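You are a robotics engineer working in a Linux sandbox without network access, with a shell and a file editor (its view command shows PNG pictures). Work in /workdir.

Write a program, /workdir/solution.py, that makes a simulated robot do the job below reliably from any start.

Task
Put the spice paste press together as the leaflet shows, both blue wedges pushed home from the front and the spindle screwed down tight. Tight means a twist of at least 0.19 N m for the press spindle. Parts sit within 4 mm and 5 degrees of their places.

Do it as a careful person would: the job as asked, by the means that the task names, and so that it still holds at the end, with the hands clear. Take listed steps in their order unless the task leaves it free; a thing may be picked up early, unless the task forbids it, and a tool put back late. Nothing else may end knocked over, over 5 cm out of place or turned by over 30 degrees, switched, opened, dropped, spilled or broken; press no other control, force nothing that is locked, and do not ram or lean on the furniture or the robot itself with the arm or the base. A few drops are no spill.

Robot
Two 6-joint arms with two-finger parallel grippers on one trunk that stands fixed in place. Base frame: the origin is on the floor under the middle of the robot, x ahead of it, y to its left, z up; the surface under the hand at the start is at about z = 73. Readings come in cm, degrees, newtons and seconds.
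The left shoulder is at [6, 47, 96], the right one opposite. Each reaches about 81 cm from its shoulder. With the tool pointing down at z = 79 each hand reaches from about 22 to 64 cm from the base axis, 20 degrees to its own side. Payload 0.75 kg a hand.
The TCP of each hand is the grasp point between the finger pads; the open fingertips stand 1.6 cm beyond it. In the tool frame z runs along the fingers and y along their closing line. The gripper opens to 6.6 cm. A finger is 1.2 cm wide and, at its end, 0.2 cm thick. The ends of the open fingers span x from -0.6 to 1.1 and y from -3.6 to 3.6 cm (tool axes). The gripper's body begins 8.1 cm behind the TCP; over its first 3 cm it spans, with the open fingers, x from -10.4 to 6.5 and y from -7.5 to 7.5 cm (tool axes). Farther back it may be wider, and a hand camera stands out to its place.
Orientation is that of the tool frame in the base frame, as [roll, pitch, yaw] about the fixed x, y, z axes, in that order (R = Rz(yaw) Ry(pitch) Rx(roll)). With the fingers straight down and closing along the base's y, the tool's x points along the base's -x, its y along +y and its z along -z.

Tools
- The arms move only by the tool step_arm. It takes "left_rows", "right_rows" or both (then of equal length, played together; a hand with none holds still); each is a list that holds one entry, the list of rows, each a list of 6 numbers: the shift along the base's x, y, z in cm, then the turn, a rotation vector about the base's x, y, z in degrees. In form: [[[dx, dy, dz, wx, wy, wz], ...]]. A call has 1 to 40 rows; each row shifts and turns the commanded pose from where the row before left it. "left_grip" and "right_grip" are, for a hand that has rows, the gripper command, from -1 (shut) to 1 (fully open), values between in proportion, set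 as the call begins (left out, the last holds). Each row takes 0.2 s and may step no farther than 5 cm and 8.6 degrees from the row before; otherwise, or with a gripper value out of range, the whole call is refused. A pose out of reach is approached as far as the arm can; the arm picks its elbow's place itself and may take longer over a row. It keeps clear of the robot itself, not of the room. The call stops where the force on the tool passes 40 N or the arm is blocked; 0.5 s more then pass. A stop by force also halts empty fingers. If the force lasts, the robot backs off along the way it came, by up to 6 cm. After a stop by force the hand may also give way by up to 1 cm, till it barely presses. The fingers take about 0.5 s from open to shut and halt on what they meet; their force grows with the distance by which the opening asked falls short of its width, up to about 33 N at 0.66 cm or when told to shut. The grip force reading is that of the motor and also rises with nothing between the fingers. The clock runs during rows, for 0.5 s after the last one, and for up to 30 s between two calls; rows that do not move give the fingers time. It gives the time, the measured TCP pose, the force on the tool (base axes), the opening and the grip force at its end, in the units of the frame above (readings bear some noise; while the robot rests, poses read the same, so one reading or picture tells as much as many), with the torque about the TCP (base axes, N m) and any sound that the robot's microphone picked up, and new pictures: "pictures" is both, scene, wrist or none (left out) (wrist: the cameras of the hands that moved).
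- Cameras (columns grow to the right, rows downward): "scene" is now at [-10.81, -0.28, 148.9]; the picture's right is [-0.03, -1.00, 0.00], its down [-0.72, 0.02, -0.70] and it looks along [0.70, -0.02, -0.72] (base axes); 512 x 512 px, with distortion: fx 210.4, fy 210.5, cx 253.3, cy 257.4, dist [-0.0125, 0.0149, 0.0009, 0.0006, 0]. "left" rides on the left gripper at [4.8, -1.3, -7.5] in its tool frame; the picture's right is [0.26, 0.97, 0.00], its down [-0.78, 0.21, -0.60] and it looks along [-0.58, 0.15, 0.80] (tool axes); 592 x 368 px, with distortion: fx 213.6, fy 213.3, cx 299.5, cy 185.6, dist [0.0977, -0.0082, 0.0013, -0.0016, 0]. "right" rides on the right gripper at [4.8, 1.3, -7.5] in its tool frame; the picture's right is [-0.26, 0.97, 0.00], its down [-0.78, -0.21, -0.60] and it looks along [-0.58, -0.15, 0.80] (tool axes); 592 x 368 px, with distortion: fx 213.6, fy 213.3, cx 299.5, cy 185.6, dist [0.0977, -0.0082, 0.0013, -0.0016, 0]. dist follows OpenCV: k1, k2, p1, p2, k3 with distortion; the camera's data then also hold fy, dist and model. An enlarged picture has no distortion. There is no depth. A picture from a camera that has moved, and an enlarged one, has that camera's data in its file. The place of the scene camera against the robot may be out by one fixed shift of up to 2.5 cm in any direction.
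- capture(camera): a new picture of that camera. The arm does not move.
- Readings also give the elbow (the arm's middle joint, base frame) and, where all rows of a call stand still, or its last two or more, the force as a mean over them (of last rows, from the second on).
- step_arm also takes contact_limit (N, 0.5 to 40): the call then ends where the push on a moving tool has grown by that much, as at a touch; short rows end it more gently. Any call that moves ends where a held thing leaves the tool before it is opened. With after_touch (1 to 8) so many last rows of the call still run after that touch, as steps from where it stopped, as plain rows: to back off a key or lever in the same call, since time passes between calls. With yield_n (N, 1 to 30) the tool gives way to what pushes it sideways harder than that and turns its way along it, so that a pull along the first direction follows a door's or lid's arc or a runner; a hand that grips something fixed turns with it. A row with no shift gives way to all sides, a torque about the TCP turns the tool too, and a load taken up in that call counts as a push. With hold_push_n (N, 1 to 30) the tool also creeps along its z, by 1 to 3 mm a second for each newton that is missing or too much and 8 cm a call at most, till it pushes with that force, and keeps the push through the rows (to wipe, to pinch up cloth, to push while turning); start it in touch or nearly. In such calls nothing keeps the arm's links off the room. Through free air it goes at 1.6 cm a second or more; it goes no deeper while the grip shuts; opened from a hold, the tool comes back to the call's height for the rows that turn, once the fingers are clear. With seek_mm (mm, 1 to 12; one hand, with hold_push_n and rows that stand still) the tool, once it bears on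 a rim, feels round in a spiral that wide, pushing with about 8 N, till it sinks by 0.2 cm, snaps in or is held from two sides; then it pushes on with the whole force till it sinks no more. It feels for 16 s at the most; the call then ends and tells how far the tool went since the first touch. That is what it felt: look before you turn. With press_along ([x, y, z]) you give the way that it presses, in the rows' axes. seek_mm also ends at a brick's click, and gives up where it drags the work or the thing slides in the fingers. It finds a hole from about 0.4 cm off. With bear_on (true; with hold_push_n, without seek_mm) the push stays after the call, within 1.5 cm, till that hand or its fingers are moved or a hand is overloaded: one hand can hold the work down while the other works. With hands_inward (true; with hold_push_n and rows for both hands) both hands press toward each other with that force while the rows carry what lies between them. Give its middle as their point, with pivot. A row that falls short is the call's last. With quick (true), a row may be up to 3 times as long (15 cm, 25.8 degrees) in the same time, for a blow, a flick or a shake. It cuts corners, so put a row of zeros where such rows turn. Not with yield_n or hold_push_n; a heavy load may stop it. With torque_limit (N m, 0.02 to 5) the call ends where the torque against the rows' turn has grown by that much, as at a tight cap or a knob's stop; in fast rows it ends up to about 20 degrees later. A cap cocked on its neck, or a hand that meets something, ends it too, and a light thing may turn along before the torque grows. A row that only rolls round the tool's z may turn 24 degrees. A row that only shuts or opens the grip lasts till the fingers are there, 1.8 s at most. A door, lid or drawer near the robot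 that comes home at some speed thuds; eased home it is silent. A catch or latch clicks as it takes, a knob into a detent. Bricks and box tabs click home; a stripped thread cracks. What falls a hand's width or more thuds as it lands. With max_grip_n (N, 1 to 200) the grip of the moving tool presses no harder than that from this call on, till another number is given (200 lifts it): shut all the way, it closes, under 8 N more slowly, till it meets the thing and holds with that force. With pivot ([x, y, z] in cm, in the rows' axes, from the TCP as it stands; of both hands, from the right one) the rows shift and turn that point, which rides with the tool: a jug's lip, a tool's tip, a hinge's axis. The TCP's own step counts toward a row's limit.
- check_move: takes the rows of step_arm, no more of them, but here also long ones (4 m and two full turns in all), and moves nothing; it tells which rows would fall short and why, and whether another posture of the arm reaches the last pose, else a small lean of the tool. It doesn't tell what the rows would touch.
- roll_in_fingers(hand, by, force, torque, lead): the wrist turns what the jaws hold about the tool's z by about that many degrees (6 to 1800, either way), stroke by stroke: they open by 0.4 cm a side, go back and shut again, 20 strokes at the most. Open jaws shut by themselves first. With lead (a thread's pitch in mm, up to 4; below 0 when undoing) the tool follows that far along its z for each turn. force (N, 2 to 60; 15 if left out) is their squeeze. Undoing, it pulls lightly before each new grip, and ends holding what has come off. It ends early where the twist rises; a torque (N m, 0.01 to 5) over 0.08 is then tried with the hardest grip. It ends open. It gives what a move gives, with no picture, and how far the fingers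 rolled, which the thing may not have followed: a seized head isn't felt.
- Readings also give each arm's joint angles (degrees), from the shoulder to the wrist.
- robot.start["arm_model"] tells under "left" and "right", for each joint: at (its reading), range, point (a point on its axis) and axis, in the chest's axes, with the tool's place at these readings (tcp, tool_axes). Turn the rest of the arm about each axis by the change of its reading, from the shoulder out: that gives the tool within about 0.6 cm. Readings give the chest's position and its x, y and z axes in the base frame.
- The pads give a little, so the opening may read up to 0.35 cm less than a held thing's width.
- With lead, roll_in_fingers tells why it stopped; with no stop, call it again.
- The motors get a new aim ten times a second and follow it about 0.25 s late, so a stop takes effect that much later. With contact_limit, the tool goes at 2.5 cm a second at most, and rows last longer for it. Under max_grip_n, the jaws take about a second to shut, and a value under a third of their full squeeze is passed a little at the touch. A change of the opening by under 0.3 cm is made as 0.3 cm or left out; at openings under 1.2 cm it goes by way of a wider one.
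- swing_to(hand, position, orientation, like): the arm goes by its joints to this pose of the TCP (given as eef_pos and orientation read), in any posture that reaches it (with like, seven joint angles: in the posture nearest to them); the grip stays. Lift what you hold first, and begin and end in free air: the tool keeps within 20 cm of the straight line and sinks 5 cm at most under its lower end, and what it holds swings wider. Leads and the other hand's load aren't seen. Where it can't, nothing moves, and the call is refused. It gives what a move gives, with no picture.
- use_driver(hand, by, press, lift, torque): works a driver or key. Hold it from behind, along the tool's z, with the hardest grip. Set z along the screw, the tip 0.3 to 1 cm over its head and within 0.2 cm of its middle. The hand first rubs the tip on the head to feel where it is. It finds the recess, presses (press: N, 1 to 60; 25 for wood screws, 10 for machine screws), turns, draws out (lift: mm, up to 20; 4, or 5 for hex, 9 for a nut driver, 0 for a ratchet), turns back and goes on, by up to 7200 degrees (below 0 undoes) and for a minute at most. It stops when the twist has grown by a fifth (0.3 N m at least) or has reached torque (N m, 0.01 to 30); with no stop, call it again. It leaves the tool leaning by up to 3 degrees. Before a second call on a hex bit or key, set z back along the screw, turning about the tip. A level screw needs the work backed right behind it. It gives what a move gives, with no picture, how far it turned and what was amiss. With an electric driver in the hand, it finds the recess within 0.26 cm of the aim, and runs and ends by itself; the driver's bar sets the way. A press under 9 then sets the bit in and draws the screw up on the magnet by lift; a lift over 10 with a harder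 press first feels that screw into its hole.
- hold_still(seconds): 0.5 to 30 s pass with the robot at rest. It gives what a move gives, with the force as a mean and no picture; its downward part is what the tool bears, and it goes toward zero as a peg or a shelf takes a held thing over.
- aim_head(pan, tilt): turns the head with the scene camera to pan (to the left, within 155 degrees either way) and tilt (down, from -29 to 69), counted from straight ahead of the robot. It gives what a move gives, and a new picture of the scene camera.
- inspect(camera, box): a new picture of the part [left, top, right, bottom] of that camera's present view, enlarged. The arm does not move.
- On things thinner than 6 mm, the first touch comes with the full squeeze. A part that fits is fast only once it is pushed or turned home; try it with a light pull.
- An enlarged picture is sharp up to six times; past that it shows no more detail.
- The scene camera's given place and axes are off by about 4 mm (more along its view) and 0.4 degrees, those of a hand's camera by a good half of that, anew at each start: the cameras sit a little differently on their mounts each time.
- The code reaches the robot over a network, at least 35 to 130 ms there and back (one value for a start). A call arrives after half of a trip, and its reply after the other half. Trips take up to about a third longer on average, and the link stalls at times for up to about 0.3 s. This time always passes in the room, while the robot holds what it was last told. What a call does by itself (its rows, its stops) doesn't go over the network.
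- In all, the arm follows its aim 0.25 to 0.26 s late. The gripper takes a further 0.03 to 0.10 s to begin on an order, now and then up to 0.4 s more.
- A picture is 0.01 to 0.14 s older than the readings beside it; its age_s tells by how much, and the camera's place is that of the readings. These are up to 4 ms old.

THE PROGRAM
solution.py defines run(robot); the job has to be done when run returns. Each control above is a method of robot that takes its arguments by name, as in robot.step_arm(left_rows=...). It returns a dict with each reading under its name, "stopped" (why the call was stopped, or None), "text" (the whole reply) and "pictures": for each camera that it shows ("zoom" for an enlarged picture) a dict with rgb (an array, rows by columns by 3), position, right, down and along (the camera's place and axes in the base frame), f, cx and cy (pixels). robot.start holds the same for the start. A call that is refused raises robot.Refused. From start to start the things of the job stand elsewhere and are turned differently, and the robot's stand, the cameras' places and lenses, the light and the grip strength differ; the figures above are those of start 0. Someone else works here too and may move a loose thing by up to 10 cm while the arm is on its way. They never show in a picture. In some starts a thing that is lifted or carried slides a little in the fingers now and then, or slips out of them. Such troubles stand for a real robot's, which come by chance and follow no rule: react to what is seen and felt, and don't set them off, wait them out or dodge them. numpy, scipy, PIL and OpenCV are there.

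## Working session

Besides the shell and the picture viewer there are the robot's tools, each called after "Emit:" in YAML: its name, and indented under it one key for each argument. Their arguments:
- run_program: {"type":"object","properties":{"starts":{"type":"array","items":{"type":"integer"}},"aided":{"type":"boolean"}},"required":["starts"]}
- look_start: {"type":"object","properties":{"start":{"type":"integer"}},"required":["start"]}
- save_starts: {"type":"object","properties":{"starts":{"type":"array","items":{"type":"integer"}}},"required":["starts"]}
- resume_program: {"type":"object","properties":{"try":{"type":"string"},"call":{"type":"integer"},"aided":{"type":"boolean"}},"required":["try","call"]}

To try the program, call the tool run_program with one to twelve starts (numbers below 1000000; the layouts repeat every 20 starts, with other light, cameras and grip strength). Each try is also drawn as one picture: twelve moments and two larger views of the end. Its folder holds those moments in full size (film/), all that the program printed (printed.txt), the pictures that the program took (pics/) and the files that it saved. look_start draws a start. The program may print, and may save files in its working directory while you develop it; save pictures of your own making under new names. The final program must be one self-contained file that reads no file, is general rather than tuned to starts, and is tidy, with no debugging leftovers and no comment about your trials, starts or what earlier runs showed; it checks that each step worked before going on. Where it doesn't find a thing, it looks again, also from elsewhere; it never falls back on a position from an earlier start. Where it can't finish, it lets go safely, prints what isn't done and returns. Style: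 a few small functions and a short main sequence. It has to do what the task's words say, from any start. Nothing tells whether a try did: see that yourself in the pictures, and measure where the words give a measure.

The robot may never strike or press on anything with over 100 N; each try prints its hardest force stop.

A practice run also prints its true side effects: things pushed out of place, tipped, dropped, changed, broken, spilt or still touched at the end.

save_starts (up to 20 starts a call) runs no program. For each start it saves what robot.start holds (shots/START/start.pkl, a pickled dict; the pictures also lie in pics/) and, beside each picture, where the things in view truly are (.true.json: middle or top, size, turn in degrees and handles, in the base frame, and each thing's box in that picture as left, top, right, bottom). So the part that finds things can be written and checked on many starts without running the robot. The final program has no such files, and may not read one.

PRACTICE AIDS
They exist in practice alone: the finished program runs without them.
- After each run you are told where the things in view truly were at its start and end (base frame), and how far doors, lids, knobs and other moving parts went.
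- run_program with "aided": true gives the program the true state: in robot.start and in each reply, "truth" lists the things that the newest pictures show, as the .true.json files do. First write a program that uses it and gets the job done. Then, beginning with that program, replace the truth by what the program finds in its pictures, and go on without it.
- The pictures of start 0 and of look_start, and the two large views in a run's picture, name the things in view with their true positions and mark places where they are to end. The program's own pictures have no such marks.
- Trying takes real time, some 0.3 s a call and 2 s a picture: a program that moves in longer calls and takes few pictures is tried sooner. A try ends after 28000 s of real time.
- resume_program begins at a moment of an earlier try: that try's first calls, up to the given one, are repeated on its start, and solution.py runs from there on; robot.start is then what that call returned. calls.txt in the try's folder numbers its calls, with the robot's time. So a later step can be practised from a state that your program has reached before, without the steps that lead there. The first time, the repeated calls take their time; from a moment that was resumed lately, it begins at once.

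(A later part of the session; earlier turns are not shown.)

View /workdir/runs/003_start0/film.png

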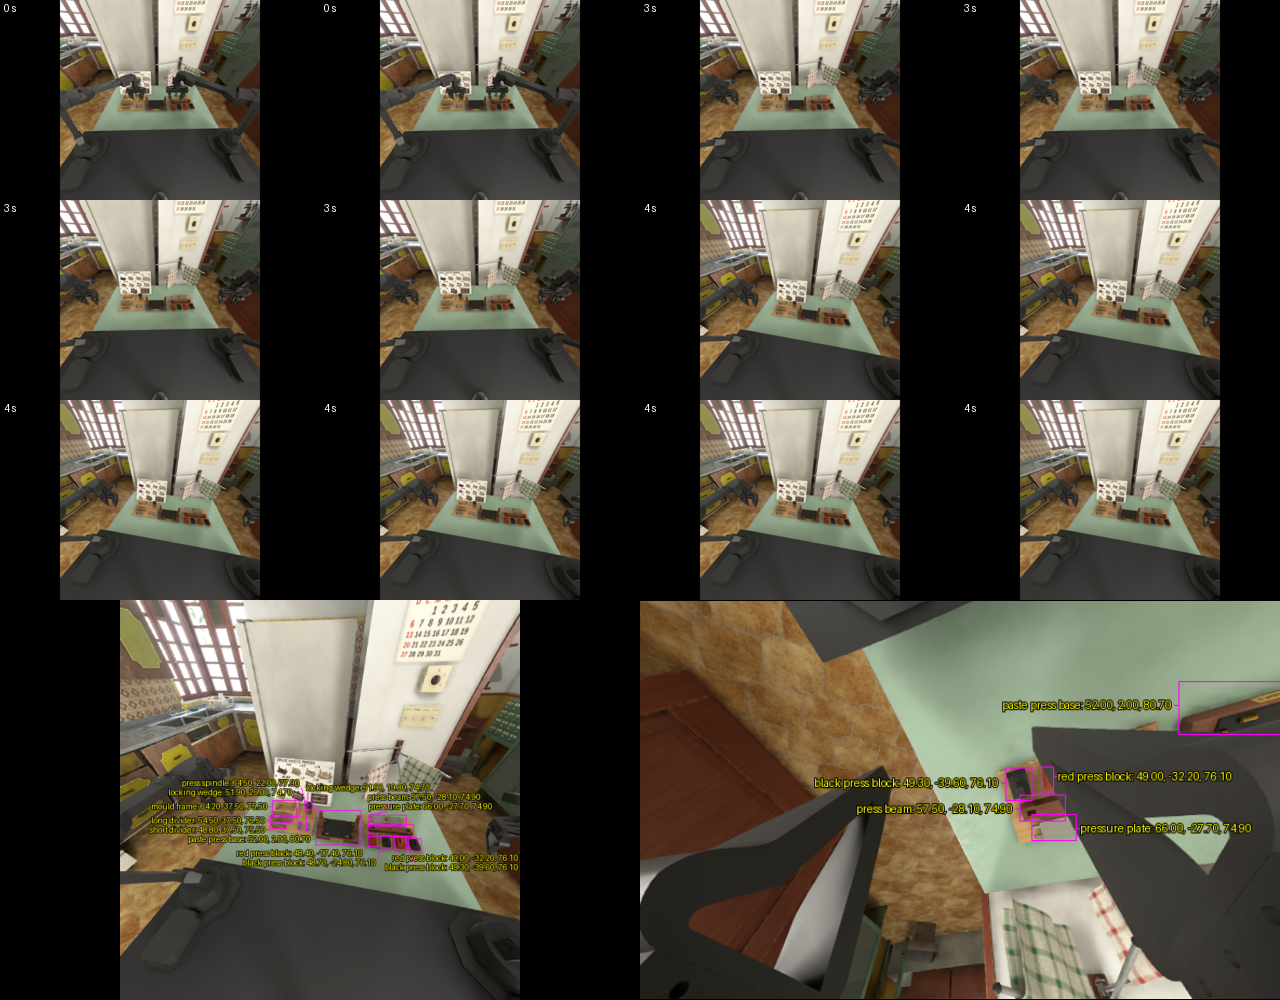

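```bash
cd /workdir; python3 -c "
from PIL import Image
ims=[Image.open(f'runs/003_start0/pics/00{i}_zoom.png') for i in (3,4,5,6)]
for i,im in enumerate(ims): im.resize((1024,1024),Image.LANCZOS).save(f'/tmp/z{i}.png')
"
```

```text
(no output)
```

View /tmp/z0.png

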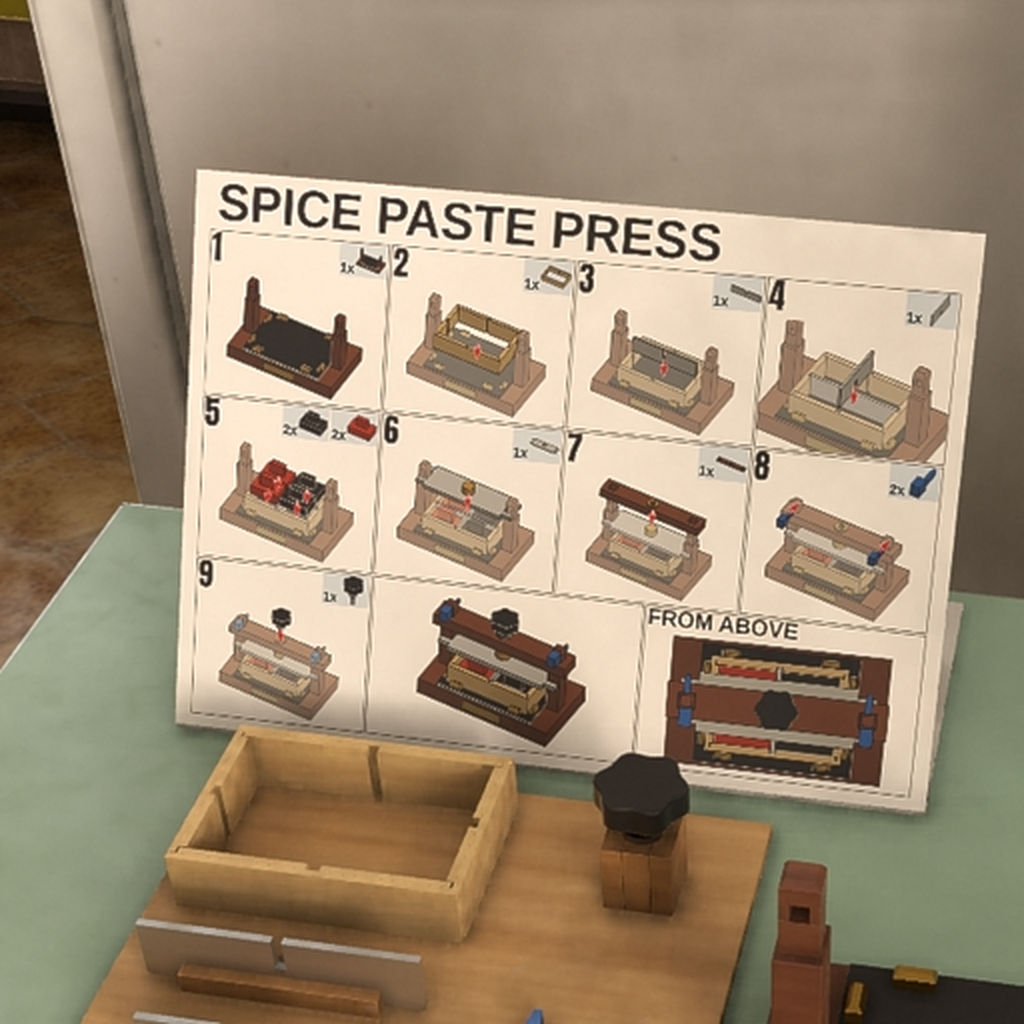

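View /tmp/z1.png

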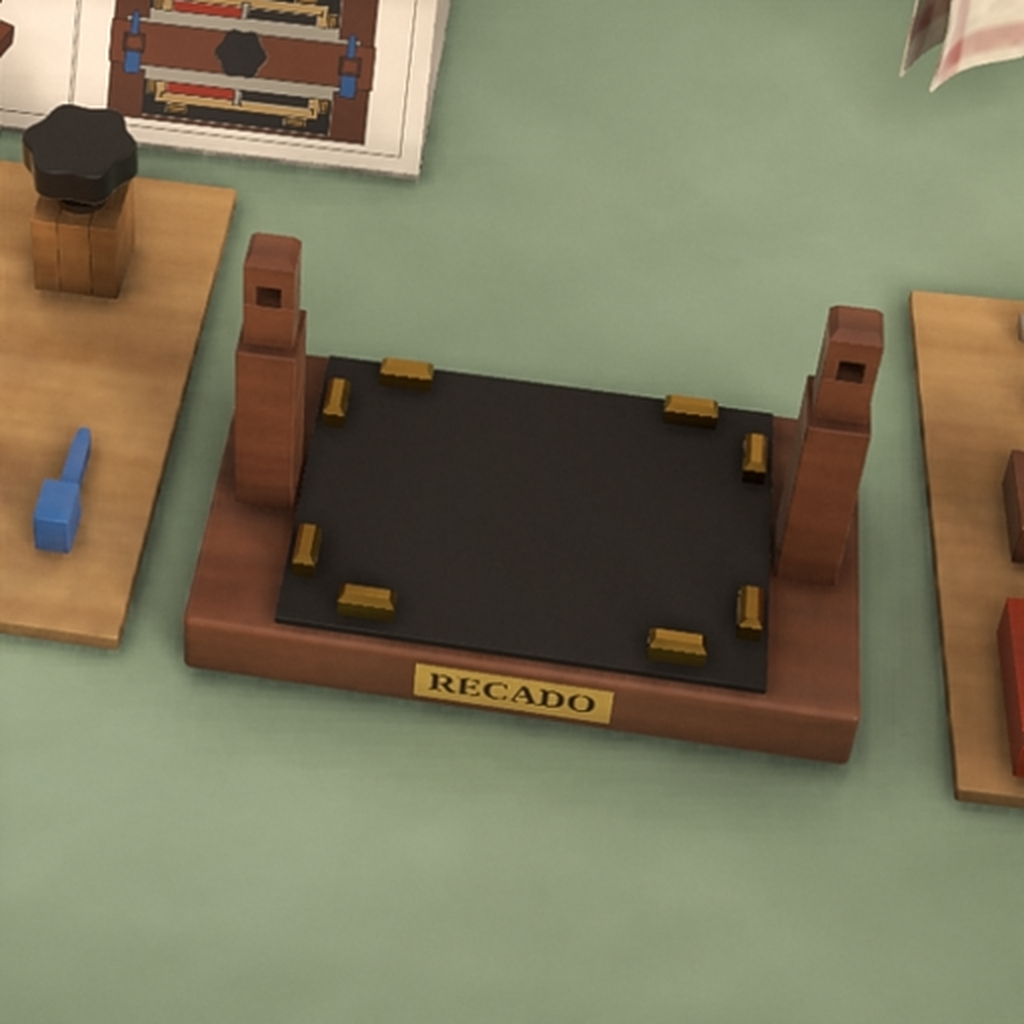

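View /tmp/z2.png

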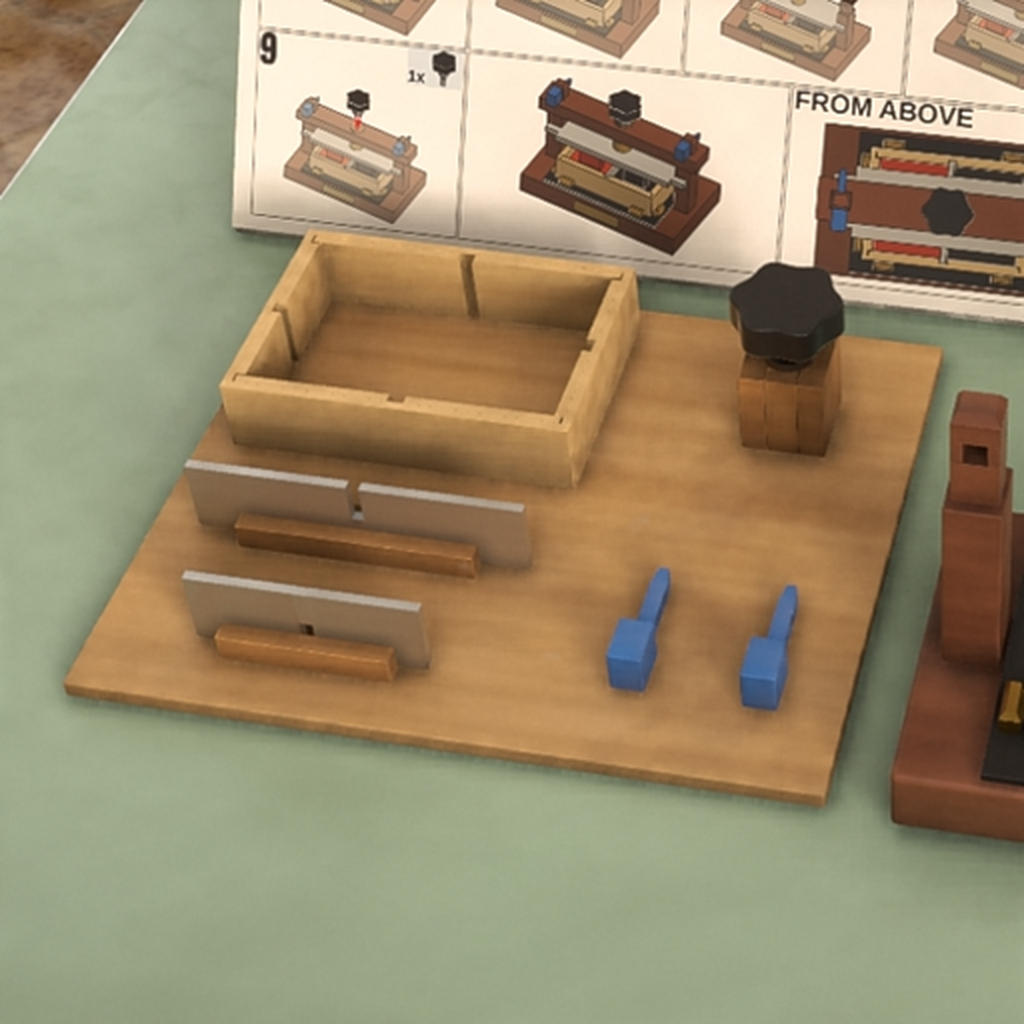

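View /tmp/z3.png

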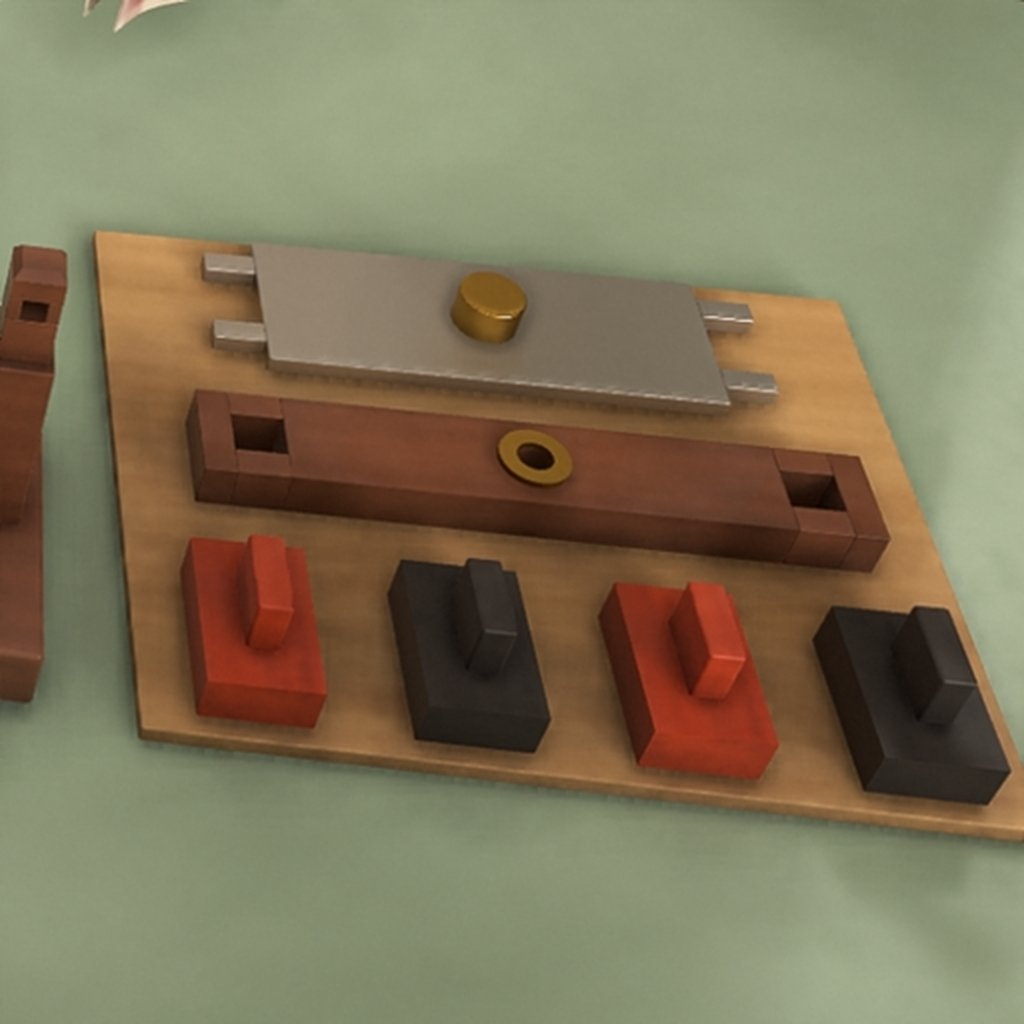

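```bash
cd /workdir; cat > solution.py <<'EOF'
import numpy as np, pickle
from scipy.spatial.transform import Rotation as Rot
def run(robot):
    s = robot.start
    rows={}
    for h,t in (('left',[22,50,106]),('right',[22,-50,106])):
        d=np.array(t)-s[h+'_eef_pos']
        rows[h+'_rows']=[[list(d/14)+[0,0,0]]*14]
    r = robot.step_arm(**rows)
    r = robot.aim_head(pan=0, tilt=46)
    out=[r]
    p = r['pictures']['scene']
    T={}
    for t in r['truth']['things'] if isinstance(r['truth'],dict) else r['truth']:
        T.setdefault(t['name'],[]).append(t['centre'])
    def proj(P):
        d = np.array(P)-p['position']
        z = d@p['along']
        return p['cx']+p['f']*(d@p['right'])/z, p['cy']+p['f']*(d@p['down'])/z
    b=np.array(T['paste press base'][0])
    for name,P,h in [('leaf',b+(26,30,8),50),('base',b+(0,0,-2),42),('lb',b+(6,30,-5),45),('rb',T['press beam'][0],45)]:
        u,v = proj(P)
        z = robot.inspect(camera='scene', box=[int(u-h),int(v-h),int(u+h),int(v+h)])
        out.append(z)
    pickle.dump(out,open('views.pkl','wb'))
    print(type(r['truth']), [k for k in r])
EOF
```

```text
(no output)
```

Emit:
run_program:
  starts: [0,1,2,3,4,5,6,7,8,9]
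  aided: true

```text
start 0: the program ran to its end; ended at 5 s after 6 calls; force stops 0; side effects: none; picture: runs/004_start0/film.png
truly, at the start (base frame, cm): paste press base middle [52.0, 2.0, 80.7], turned -90.0 degrees; mould frame middle [64.2, 37.5, 75.5], turned -90.0 degrees; long divider middle [54.5, 37.5, 75.5], turned -90.0 degrees; short divider middle [48.8, 37.5, 75.5], turned -90.0 degrees; red press block middle [48.4, -17.4, 76.1], turned 2.0 degrees; red press block middle [49.0, -32.2, 76.1], turned 2.0 degrees; black press block middle [48.7, -24.8, 76.1], turned 2.0 degrees; black press block middle [49.3, -39.6, 76.1], turned 2.0 degrees; pressure plate middle [66.0, -27.7, 74.9], turned -88.0 degrees; press beam middle [57.5, -28.1, 74.9], turned -88.0 degrees; locking wedge middle [51.9, 25.0, 74.7], turned -90.0 degrees; locking wedge middle [51.9, 19.8, 74.7], turned -90.0 degrees; press spindle middle [64.5, 22.0, 77.9], turned -90.0 degrees; parts board middle [58.0, 31.5, 75.4], turned -90.0 degrees; parts board middle [57.5, -28.1, 73.4], turned -88.0 degrees
truly, at the end (base frame, cm): paste press base middle [52.0, 2.0, 80.7], turned -90.0 degrees; mould frame middle [64.2, 37.5, 75.5], turned -90.0 degrees; long divider middle [54.5, 37.5, 75.5], turned -90.0 degrees; short divider middle [48.8, 37.5, 75.5], turned -90.0 degrees; red press block middle [48.4, -17.4, 76.1], turned 2.0 degrees; red press block middle [49.0, -32.2, 76.1], turned 2.0 degrees; black press block middle [48.7, -24.8, 76.1], turned 2.0 degrees; black press block middle [49.3, -39.6, 76.1], turned 2.0 degrees; pressure plate middle [66.0, -27.7, 74.9], turned -88.0 degrees; press beam middle [57.5, -28.1, 74.9], turned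 -88.0 degrees; locking wedge middle [51.9, 25.0, 74.7], turned -90.0 degrees; locking wedge middle [51.9, 19.8, 74.7], turned -90.0 degrees; press spindle middle [64.5, 22.0, 77.9], turned -90.0 degrees
<class 'list'> ['stopped', 'text', 'time', 'left_eef_pos', 'left_orientation', 'left_force', 'left_wrist_torque', 'left_width', 'left_gripper_force', 'left_joint angles', 'left_elbow', 'right_eef_pos', 'right_orientation', 'right_force', 'right_wrist_torque', 'right_width', 'right_gripper_force', 'right_joint angles', 'right_elbow', 'chest position', 'chest axes', 'head pan, tilt', 'truth', 'pictures']

start 1: the program ran to its end; ended at 5 s after 6 calls; force stops 0; side effects: none; picture: runs/004_start1/film.png
truly, at the start (base frame, cm): paste press base middle [52.0, -3.0, 80.7], turned -90.0 degrees; mould frame middle [64.2, 32.5, 75.5], turned -90.0 degrees; long divider middle [54.5, 32.5, 75.5], turned -90.0 degrees; short divider middle [48.8, 32.5, 75.5], turned -90.0 degrees; red press block middle [49.8, -24.8, 76.1], turned -4.0 degrees; red press block middle [48.8, -39.6, 76.1], turned -4.0 degrees; black press block middle [49.3, -32.2, 76.1], turned -4.0 degrees; black press block middle [48.4, -47.0, 76.1], turned -4.0 degrees; pressure plate middle [66.2, -37.0, 74.9], turned -94.0 degrees; press beam middle [57.8, -36.5, 74.9], turned -94.0 degrees; locking wedge middle [51.9, 20.0, 74.7], turned -90.0 degrees; locking wedge middle [51.9, 14.8, 74.7], turned -90.0 degrees; press spindle middle [64.5, 17.0, 77.9], turned -90.0 degrees
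truly, at the end (base frame, cm): paste press base middle [52.0, -3.0, 80.7], turned -90.0 degrees; mould frame middle [64.2, 32.5, 75.5], turned -90.0 degrees; long divider middle [54.5, 32.5, 75.5], turned -90.0 degrees; short divider middle [48.8, 32.5, 75.5], turned -90.0 degrees; red press block middle [49.8, -24.8, 76.1], turned -4.0 degrees; red press block middle [48.8, -39.6, 76.1], turned -4.0 degrees; black press block middle [49.3, -32.2, 76.1], turned -4.0 degrees; black press block middle [48.4, -47.0, 76.1], turned -4.0 degrees; pressure plate middle [66.2, -37.0, 74.9], turned -94.0 degrees; press beam middle [57.8, -36.5, 74.9], turned -94.0 degrees; locking wedge middle [51.9, 20.0, 74.7], turned -90.0 degrees; locking wedge middle [51.9, 14.8, 74.7], turned -90.0 degrees; press spindle middle [64.5, 17.0, 77.9], turned -90.0 degrees
<class 'list'> ['stopped', 'text', 'time', 'left_eef_pos', 'left_orientation', 'left_force', 'left_wrist_torque', 'left_width', 'left_gripper_force', 'left_joint angles', 'left_elbow', 'right_eef_pos', 'right_orientation', 'right_force', 'right_wrist_torque', 'right_width', 'right_gripper_force', 'right_joint angles', 'right_elbow', 'chest position', 'chest axes', 'head pan, tilt', 'truth', 'pictures']

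start 2: the program ran to its end; ended at 5 s after 6 calls; force stops 0; side effects: none; picture: runs/004_start2/film.png
truly, at the start (base frame, cm): paste press base middle [52.0, 2.0, 80.7], turned -90.0 degrees; mould frame middle [64.2, 37.5, 75.5], turned -90.0 degrees; long divider middle [54.5, 37.5, 75.5], turned -90.0 degrees; short divider middle [48.8, 37.5, 75.5], turned -90.0 degrees; red press block middle [48.3, -17.2, 76.1], turned 4.0 degrees; red press block middle [49.2, -32.0, 76.1], turned 4.0 degrees; black press block middle [48.8, -24.6, 76.1], turned 4.0 degrees; black press block middle [49.7, -39.4, 76.1], turned 4.0 degrees; pressure plate middle [66.2, -27.2, 74.9], turned -86.0 degrees; press beam middle [57.7, -27.8, 74.9], turned -86.0 degrees; locking wedge middle [51.9, 25.0, 74.7], turned -90.0 degrees; locking wedge middle [51.9, 19.8, 74.7], turned -90.0 degrees; press spindle middle [64.5, 22.0, 77.9], turned -90.0 degrees; parts board middle [57.7, -27.8, 73.4], turned -86.0 degrees
truly, at the end (base frame, cm): paste press base middle [52.0, 2.0, 80.7], turned -90.0 degrees; mould frame middle [64.2, 37.5, 75.5], turned -90.0 degrees; long divider middle [54.5, 37.5, 75.5], turned -90.0 degrees; short divider middle [48.8, 37.5, 75.5], turned -90.0 degrees; red press block middle [48.3, -17.2, 76.1], turned 4.0 degrees; red press block middle [49.2, -32.0, 76.1], turned 4.0 degrees; black press block middle [48.8, -24.6, 76.1], turned 4.0 degrees; black press block middle [49.7, -39.4, 76.1], turned 4.0 degrees; pressure plate middle [66.2, -27.2, 74.9], turned -86.0 degrees; press beam middle [57.7, -27.8, 74.9], turned -86.0 degrees; locking wedge middle [51.9, 25.0, 74.7], turned -90.0 degrees; locking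 wedge middle [51.9, 19.8, 74.7], turned -90.0 degrees; press spindle middle [64.5, 22.0, 77.9], turned -90.0 degrees
<class 'list'> ['stopped', 'text', 'time', 'left_eef_pos', 'left_orientation', 'left_force', 'left_wrist_torque', 'left_width', 'left_gripper_force', 'left_joint angles', 'left_elbow', 'right_eef_pos', 'right_orientation', 'right_force', 'right_wrist_torque', 'right_width', 'right_gripper_force', 'right_joint angles', 'right_elbow', 'chest position', 'chest axes', 'head pan, tilt', 'truth', 'pictures']

start 3: the program ran to its end; ended at 5 s after 6 calls; force stops 0; side effects: none; picture: runs/004_start3/film.png
truly, at the start (base frame, cm): paste press base middle [52.0, 7.0, 80.7], turned -90.0 degrees; mould frame middle [64.2, 42.5, 75.5], turned -90.0 degrees; long divider middle [54.5, 42.5, 75.5], turned -90.0 degrees; short divider middle [48.8, 42.5, 75.5], turned -90.0 degrees; red press block middle [50.3, -14.6, 76.1], turned -7.0 degrees; red press block middle [48.4, -29.3, 76.1], turned -7.0 degrees; black press block middle [49.4, -21.9, 76.1], turned -7.0 degrees; black press block middle [47.5, -36.6, 76.1], turned -7.0 degrees; pressure plate middle [65.9, -27.8, 74.9], turned -97.0 degrees; press beam middle [57.5, -26.7, 74.9], turned -97.0 degrees; locking wedge middle [51.9, 30.0, 74.7], turned -90.0 degrees; locking wedge middle [51.9, 24.8, 74.7], turned -90.0 degrees; press spindle middle [64.5, 27.0, 77.9], turned -90.0 degrees; parts board middle [58.0, 36.5, 75.4], turned -90.0 degrees; parts board middle [57.5, -26.7, 73.4], turned -97.0 degrees
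truly, at the end (base frame, cm): paste press base middle [52.0, 7.0, 80.7], turned -90.0 degrees; mould frame middle [64.2, 42.5, 75.5], turned -90.0 degrees; long divider middle [54.5, 42.5, 75.5], turned -90.0 degrees; short divider middle [48.8, 42.5, 75.5], turned -90.0 degrees; red press block middle [50.3, -14.6, 76.1], turned -7.0 degrees; red press block middle [48.4, -29.3, 76.1], turned -7.0 degrees; black press block middle [49.4, -21.9, 76.1], turned -7.0 degrees; black press block middle [47.5, -36.6, 76.1], turned -7.0 degrees; pressure plate middle [65.9, -27.8, 74.9], turned -97.0 degrees; press beam middle [57.5, -26.7, 74.9], turned -97.0 degrees; locking wedge middle [51.9, 30.0, 74.7], turned -90.0 degrees; locking wedge middle [51.9, 24.8, 74.7], turned -90.0 degrees; press spindle middle [64.5, 27.0, 77.9], turned -90.0 degrees
<class 'list'> ['stopped', 'text', 'time', 'left_eef_pos', 'left_orientation', 'left_force', 'left_wrist_torque', 'left_width', 'left_gripper_force', 'left_joint angles', 'left_elbow', 'right_eef_pos', 'right_orientation', 'right_force', 'right_wrist_torque', 'right_width', 'right_gripper_force', 'right_joint angles', 'right_elbow', 'chest position', 'chest axes', 'head pan, tilt', 'truth', 'pictures']

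start 4: the program ran to its end; ended at 5 s after 6 calls; force stops 0; side effects: none; picture: runs/004_start4/film.png
truly, at the start (base frame, cm): paste press base middle [57.0, 2.0, 80.7], turned -90.0 degrees; mould frame middle [69.2, 37.5, 75.5], turned -90.0 degrees; long divider middle [59.5, 37.5, 75.5], turned -90.0 degrees; short divider middle [53.8, 37.5, 75.5], turned -90.0 degrees; red press block middle [53.8, -17.9, 76.1], turned -2.0 degrees; red press block middle [53.3, -32.7, 76.1], turned -2.0 degrees; black press block middle [53.5, -25.3, 76.1], turned -2.0 degrees; black press block middle [53.0, -40.1, 76.1], turned -2.0 degrees; pressure plate middle [70.6, -29.6, 74.9], turned -92.0 degrees; press beam middle [62.1, -29.3, 74.9], turned -92.0 degrees; locking wedge middle [56.9, 25.0, 74.7], turned -90.0 degrees; locking wedge middle [56.9, 19.8, 74.7], turned -90.0 degrees; press spindle middle [69.5, 22.0, 77.9], turned -90.0 degrees; parts board middle [63.0, 31.5, 75.4], turned -90.0 degrees
truly, at the end (base frame, cm): paste press base middle [57.0, 2.0, 80.7], turned -90.0 degrees; mould frame middle [69.2, 37.5, 75.5], turned -90.0 degrees; long divider middle [59.5, 37.5, 75.5], turned -90.0 degrees; short divider middle [53.8, 37.5, 75.5], turned -90.0 degrees; red press block middle [53.8, -17.9, 76.1], turned -2.0 degrees; red press block middle [53.3, -32.7, 76.1], turned -2.0 degrees; black press block middle [53.5, -25.3, 76.1], turned -2.0 degrees; black press block middle [53.0, -40.1, 76.1], turned -2.0 degrees; pressure plate middle [70.6, -29.6, 74.9], turned -92.0 degrees; press beam middle [62.1, -29.3, 74.9], turned -92.0 degrees; locking wedge middle [56.9, 25.0, 74.7], turned -90.0 degrees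; locking wedge middle [56.9, 19.8, 74.7], turned -90.0 degrees; press spindle middle [69.5, 22.0, 77.9], turned -90.0 degrees
<class 'list'> ['stopped', 'text', 'time', 'left_eef_pos', 'left_orientation', 'left_force', 'left_wrist_torque', 'left_width', 'left_gripper_force', 'left_joint angles', 'left_elbow', 'right_eef_pos', 'right_orientation', 'right_force', 'right_wrist_torque', 'right_width', 'right_gripper_force', 'right_joint angles', 'right_elbow', 'chest position', 'chest axes', 'head pan, tilt', 'truth', 'pictures']

start 5: the program ran to its end; ended at 5 s after 6 calls; force stops 0; side effects: none; picture: runs/004_start5/film.png
truly, at the start (base frame, cm): paste press base middle [52.0, 2.0, 80.7], turned -90.0 degrees; mould frame middle [64.2, 37.5, 75.5], turned -90.0 degrees; long divider middle [54.5, 37.5, 75.5], turned -90.0 degrees; short divider middle [48.8, 37.5, 75.5], turned -90.0 degrees; red press block middle [48.5, -17.0, 76.1], turned -1.0 degrees; red press block middle [48.3, -31.8, 76.1], turned -1.0 degrees; black press block middle [48.4, -24.4, 76.1], turned -1.0 degrees; black press block middle [48.2, -39.2, 76.1], turned -1.0 degrees; pressure plate middle [65.5, -28.3, 74.9], turned -91.0 degrees; press beam middle [57.0, -28.2, 74.9], turned -91.0 degrees; locking wedge middle [51.9, 25.0, 74.7], turned -90.0 degrees; locking wedge middle [51.9, 19.8, 74.7], turned -90.0 degrees; press spindle middle [64.5, 22.0, 77.9], turned -90.0 degrees; parts board middle [57.0, -28.2, 73.4], turned -91.0 degrees
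truly, at the end (base frame, cm): paste press base middle [52.0, 2.0, 80.7], turned -90.0 degrees; mould frame middle [64.2, 37.5, 75.5], turned -90.0 degrees; long divider middle [54.5, 37.5, 75.5], turned -90.0 degrees; short divider middle [48.8, 37.5, 75.5], turned -90.0 degrees; red press block middle [48.5, -17.0, 76.1], turned -1.0 degrees; red press block middle [48.3, -31.8, 76.1], turned -1.0 degrees; black press block middle [48.4, -24.4, 76.1], turned -1.0 degrees; black press block middle [48.2, -39.2, 76.1], turned -1.0 degrees; pressure plate middle [65.5, -28.3, 74.9], turned -91.0 degrees; press beam middle [57.0, -28.2, 74.9], turned -91.0 degrees; locking wedge middle [51.9, 25.0, 74.7], turned -90.0 degrees; locking wedge middle [51.9, 19.8, 74.7], turned -90.0 degrees; press spindle middle [64.5, 22.0, 77.9], turned -90.0 degrees
<class 'list'> ['stopped', 'text', 'time', 'left_eef_pos', 'left_orientation', 'left_force', 'left_wrist_torque', 'left_width', 'left_gripper_force', 'left_joint angles', 'left_elbow', 'right_eef_pos', 'right_orientation', 'right_force', 'right_wrist_torque', 'right_width', 'right_gripper_force', 'right_joint angles', 'right_elbow', 'chest position', 'chest axes', 'head pan, tilt', 'truth', 'pictures']

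start 6: the program ran to its end; ended at 5 s after 6 calls; force stops 0; side effects: none; picture: runs/004_start6/film.png
truly, at the start (base frame, cm): paste press base middle [52.0, 2.0, 80.7], turned -90.0 degrees; mould frame middle [64.7, 40.3, 75.5], turned -90.0 degrees; long divider middle [55.0, 40.2, 75.5], turned -90.0 degrees; short divider middle [49.3, 40.2, 75.5], turned -90.0 degrees; red press block middle [49.3, -16.4, 76.1], turned 0.0 degrees; red press block middle [49.3, -31.2, 76.1], turned 0.0 degrees; black press block middle [49.3, -23.8, 76.1], turned 0.0 degrees; black press block middle [49.3, -38.6, 76.1], turned 0.0 degrees; pressure plate middle [66.5, -27.5, 74.9], turned -90.0 degrees; press beam middle [58.0, -27.5, 74.9], turned -90.0 degrees; locking wedge middle [52.5, 27.7, 74.7], turned -90.0 degrees; locking wedge middle [52.5, 22.5, 74.7], turned -90.0 degrees; press spindle middle [65.1, 24.8, 77.9], turned -90.0 degrees; parts board middle [58.6, 34.3, 75.4], turned -90.0 degrees
truly, at the end (base frame, cm): paste press base middle [52.0, 2.0, 80.7], turned -90.0 degrees; mould frame middle [64.7, 40.3, 75.5], turned -90.0 degrees; long divider middle [55.0, 40.2, 75.5], turned -90.0 degrees; short divider middle [49.3, 40.2, 75.5], turned -90.0 degrees; red press block middle [49.3, -16.4, 76.1], turned 0.0 degrees; red press block middle [49.3, -31.2, 76.1], turned 0.0 degrees; black press block middle [49.3, -23.8, 76.1], turned 0.0 degrees; black press block middle [49.3, -38.6, 76.1], turned 0.0 degrees; pressure plate middle [66.5, -27.5, 74.9], turned -90.0 degrees; press beam middle [58.0, -27.5, 74.9], turned -90.0 degrees; locking wedge middle [52.5, 27.7, 74.7], turned -90.0 degrees; locking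 wedge middle [52.5, 22.5, 74.7], turned -90.0 degrees; press spindle middle [65.1, 24.8, 77.9], turned -90.0 degrees
<class 'list'> ['stopped', 'text', 'time', 'left_eef_pos', 'left_orientation', 'left_force', 'left_wrist_torque', 'left_width', 'left_gripper_force', 'left_joint angles', 'left_elbow', 'right_eef_pos', 'right_orientation', 'right_force', 'right_wrist_torque', 'right_width', 'right_gripper_force', 'right_joint angles', 'right_elbow', 'chest position', 'chest axes', 'head pan, tilt', 'truth', 'pictures']

start 7: the program ran to its end; ended at 5 s after 6 calls; force stops 0; side effects: none; picture: runs/004_start7/film.png
truly, at the start (base frame, cm): paste press base middle [57.0, -3.0, 80.7], turned -90.0 degrees; mould frame middle [69.2, 32.5, 75.5], turned -90.0 degrees; long divider middle [59.5, 32.5, 75.5], turned -90.0 degrees; short divider middle [53.8, 32.5, 75.5], turned -90.0 degrees; red press block middle [54.4, -22.9, 76.1], turned -3.0 degrees; red press block middle [53.5, -37.7, 76.1], turned -3.0 degrees; black press block middle [54.0, -30.3, 76.1], turned -3.0 degrees; black press block middle [53.1, -45.1, 76.1], turned -3.0 degrees; pressure plate middle [70.9, -35.0, 74.9], turned -93.0 degrees; press beam middle [62.5, -34.5, 74.9], turned -93.0 degrees; locking wedge middle [56.9, 20.0, 74.7], turned -90.0 degrees; locking wedge middle [56.9, 14.8, 74.7], turned -90.0 degrees; press spindle middle [69.5, 17.0, 77.9], turned -90.0 degrees; parts board middle [62.5, -34.5, 73.4], turned -93.0 degrees
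truly, at the end (base frame, cm): paste press base middle [57.0, -3.0, 80.7], turned -90.0 degrees; mould frame middle [69.2, 32.5, 75.5], turned -90.0 degrees; long divider middle [59.5, 32.5, 75.5], turned -90.0 degrees; short divider middle [53.8, 32.5, 75.5], turned -90.0 degrees; red press block middle [54.4, -22.9, 76.1], turned -3.0 degrees; red press block middle [53.5, -37.7, 76.1], turned -3.0 degrees; black press block middle [54.0, -30.3, 76.1], turned -3.0 degrees; black press block middle [53.1, -45.1, 76.1], turned -3.0 degrees; pressure plate middle [70.9, -35.0, 74.9], turned -93.0 degrees; press beam middle [62.5, -34.5, 74.9], turned -93.0 degrees; locking wedge middle [56.9, 20.0, 74.7], turned -90.0 degrees; locking wedge middle [56.9, 14.8, 74.7], turned -90.0 degrees; press spindle middle [69.5, 17.0, 77.9], turned -90.0 degrees
<class 'list'> ['stopped', 'text', 'time', 'left_eef_pos', 'left_orientation', 'left_force', 'left_wrist_torque', 'left_width', 'left_gripper_force', 'left_joint angles', 'left_elbow', 'right_eef_pos', 'right_orientation', 'right_force', 'right_wrist_torque', 'right_width', 'right_gripper_force', 'right_joint angles', 'right_elbow', 'chest position', 'chest axes', 'head pan, tilt', 'truth', 'pictures']

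start 8: the program ran to its end; ended at 5 s after 6 calls; force stops 0; side effects: none; picture: runs/004_start8/film.png
truly, at the start (base frame, cm): paste press base middle [57.0, 2.0, 80.7], turned -90.0 degrees; mould frame middle [69.2, 37.5, 75.5], turned -90.0 degrees; long divider middle [59.5, 37.5, 75.5], turned -90.0 degrees; short divider middle [53.8, 37.5, 75.5], turned -90.0 degrees; red press block middle [54.3, -19.2, 76.1], turned -5.0 degrees; red press block middle [53.0, -34.0, 76.1], turned -5.0 degrees; black press block middle [53.7, -26.6, 76.1], turned -5.0 degrees; black press block middle [52.4, -41.3, 76.1], turned -5.0 degrees; pressure plate middle [70.5, -31.8, 74.9], turned -95.0 degrees; press beam middle [62.0, -31.0, 74.9], turned -95.0 degrees; locking wedge middle [56.9, 25.0, 74.7], turned -90.0 degrees; locking wedge middle [56.9, 19.8, 74.7], turned -90.0 degrees; press spindle middle [69.5, 22.0, 77.9], turned -90.0 degrees; parts board middle [62.0, -31.0, 73.4], turned -95.0 degrees
truly, at the end (base frame, cm): paste press base middle [57.0, 2.0, 80.7], turned -90.0 degrees; mould frame middle [69.2, 37.5, 75.5], turned -90.0 degrees; long divider middle [59.5, 37.5, 75.5], turned -90.0 degrees; short divider middle [53.8, 37.5, 75.5], turned -90.0 degrees; red press block middle [54.3, -19.2, 76.1], turned -5.0 degrees; red press block middle [53.0, -34.0, 76.1], turned -5.0 degrees; black press block middle [53.7, -26.6, 76.1], turned -5.0 degrees; black press block middle [52.4, -41.3, 76.1], turned -5.0 degrees; pressure plate middle [70.5, -31.8, 74.9], turned -95.0 degrees; press beam middle [62.0, -31.0, 74.9], turned -95.0 degrees; locking wedge middle [56.9, 25.0, 74.7], turned -90.0 degrees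; locking wedge middle [56.9, 19.8, 74.7], turned -90.0 degrees; press spindle middle [69.5, 22.0, 77.9], turned -90.0 degrees
<class 'list'> ['stopped', 'text', 'time', 'left_eef_pos', 'left_orientation', 'left_force', 'left_wrist_torque', 'left_width', 'left_gripper_force', 'left_joint angles', 'left_elbow', 'right_eef_pos', 'right_orientation', 'right_force', 'right_wrist_torque', 'right_width', 'right_gripper_force', 'right_joint angles', 'right_elbow', 'chest position', 'chest axes', 'head pan, tilt', 'truth', 'pictures']

start 9: the program ran to its end; ended at 5 s after 6 calls; force stops 0; side effects: none; picture: runs/004_start9/film.png
truly, at the start (base frame, cm): paste press base middle [52.0, 7.0, 80.7], turned -90.0 degrees; mould frame middle [64.2, 42.5, 75.5], turned -90.0 degrees; long divider middle [54.5, 42.5, 75.5], turned -90.0 degrees; short divider middle [48.8, 42.5, 75.5], turned -90.0 degrees; red press block middle [49.4, -13.2, 76.1], turned -2.0 degrees; red press block middle [48.9, -28.0, 76.1], turned -2.0 degrees; black press block middle [49.1, -20.6, 76.1], turned -2.0 degrees; black press block middle [48.7, -35.4, 76.1], turned -2.0 degrees; pressure plate middle [66.2, -24.9, 74.9], turned -92.0 degrees; press beam middle [57.7, -24.6, 74.9], turned -92.0 degrees; locking wedge middle [51.9, 30.0, 74.7], turned -90.0 degrees; locking wedge middle [51.9, 24.8, 74.7], turned -90.0 degrees; press spindle middle [64.5, 27.0, 77.9], turned -90.0 degrees; parts board middle [57.7, -24.6, 73.4], turned -92.0 degrees
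truly, at the end (base frame, cm): paste press base middle [52.0, 7.0, 80.7], turned -90.0 degrees; mould frame middle [64.2, 42.5, 75.5], turned -90.0 degrees; long divider middle [54.5, 42.5, 75.5], turned -90.0 degrees; short divider middle [48.8, 42.5, 75.5], turned -90.0 degrees; red press block middle [49.4, -13.2, 76.1], turned -2.0 degrees; red press block middle [48.9, -28.0, 76.1], turned -2.0 degrees; black press block middle [49.1, -20.6, 76.1], turned -2.0 degrees; black press block middle [48.7, -35.4, 76.1], turned -2.0 degrees; pressure plate middle [66.2, -24.9, 74.9], turned -92.0 degrees; press beam middle [57.7, -24.6, 74.9], turned -92.0 degrees; locking wedge middle [51.9, 30.0, 74.7], turned -90.0 degrees; locking wedge middle [51.9, 24.8, 74.7], turned -90.0 degrees; press spindle middle [64.5, 27.0, 77.9], turned -90.0 degrees
<class 'list'> ['stopped', 'text', 'time', 'left_eef_pos', 'left_orientation', 'left_force', 'left_wrist_torque', 'left_width', 'left_gripper_force', 'left_joint angles', 'left_elbow', 'right_eef_pos', 'right_orientation', 'right_force', 'right_wrist_torque', 'right_width', 'right_gripper_force', 'right_joint angles', 'right_elbow', 'chest position', 'chest axes', 'head pan, tilt', 'truth', 'pictures']
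```

```bash
cd /workdir; ls runs/004_start0; python3 -c "
from PIL import Image
W=Image.new('RGB',(1536,1536))
for i in range(1,10):
    im=Image.open(f'runs/004_start{i}/pics/002_zoom.png')
    W.paste(im,(((i-1)%3)*512,((i-1)//3)*512))
W.save('/tmp/a.png')
"
```

```text
calls.txt
film
film.png
pics
printed.txt
solution.py
views.pkl
Traceback (most recent call last):
  File "<string>", line 5, in <module>
    im=Image.open(f'runs/004_start{i}/pics/002_zoom.png')
    fp = builtins.open(filename, "rb")
FileNotFoundError: [Errno 2] No such file or directory: 'runs/004_start1/pics/002_zoom.png'
```

View /tmp/a.png

```text
The path /tmp/a.png does not exist. Please provide a valid path.
```

```bash
cd /workdir; ls runs/004_start1/pics; python3 -c "
from PIL import Image
import pickle
W=Image.new('RGB',(1536,1536))
for i in range(1,10):
    im=Image.fromarray(pickle.load(open(f'runs/004_start{i}/views.pkl','rb'))[1]['pictures']['zoom']['rgb'])
    W.paste(im,(((i-1)%3)*512,((i-1)//3)*512))
W.save('/tmp/a.png')
"
```

```text
000_left.json
000_left.png
000_right.json
000_right.png
000_scene.json
000_scene.png
002_scene.json
002_scene.png
003_zoom.json
003_zoom.png
004_zoom.json
004_zoom.png
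005_zoom.json
005_zoom.png
006_zoom.json
006_zoom.png
```

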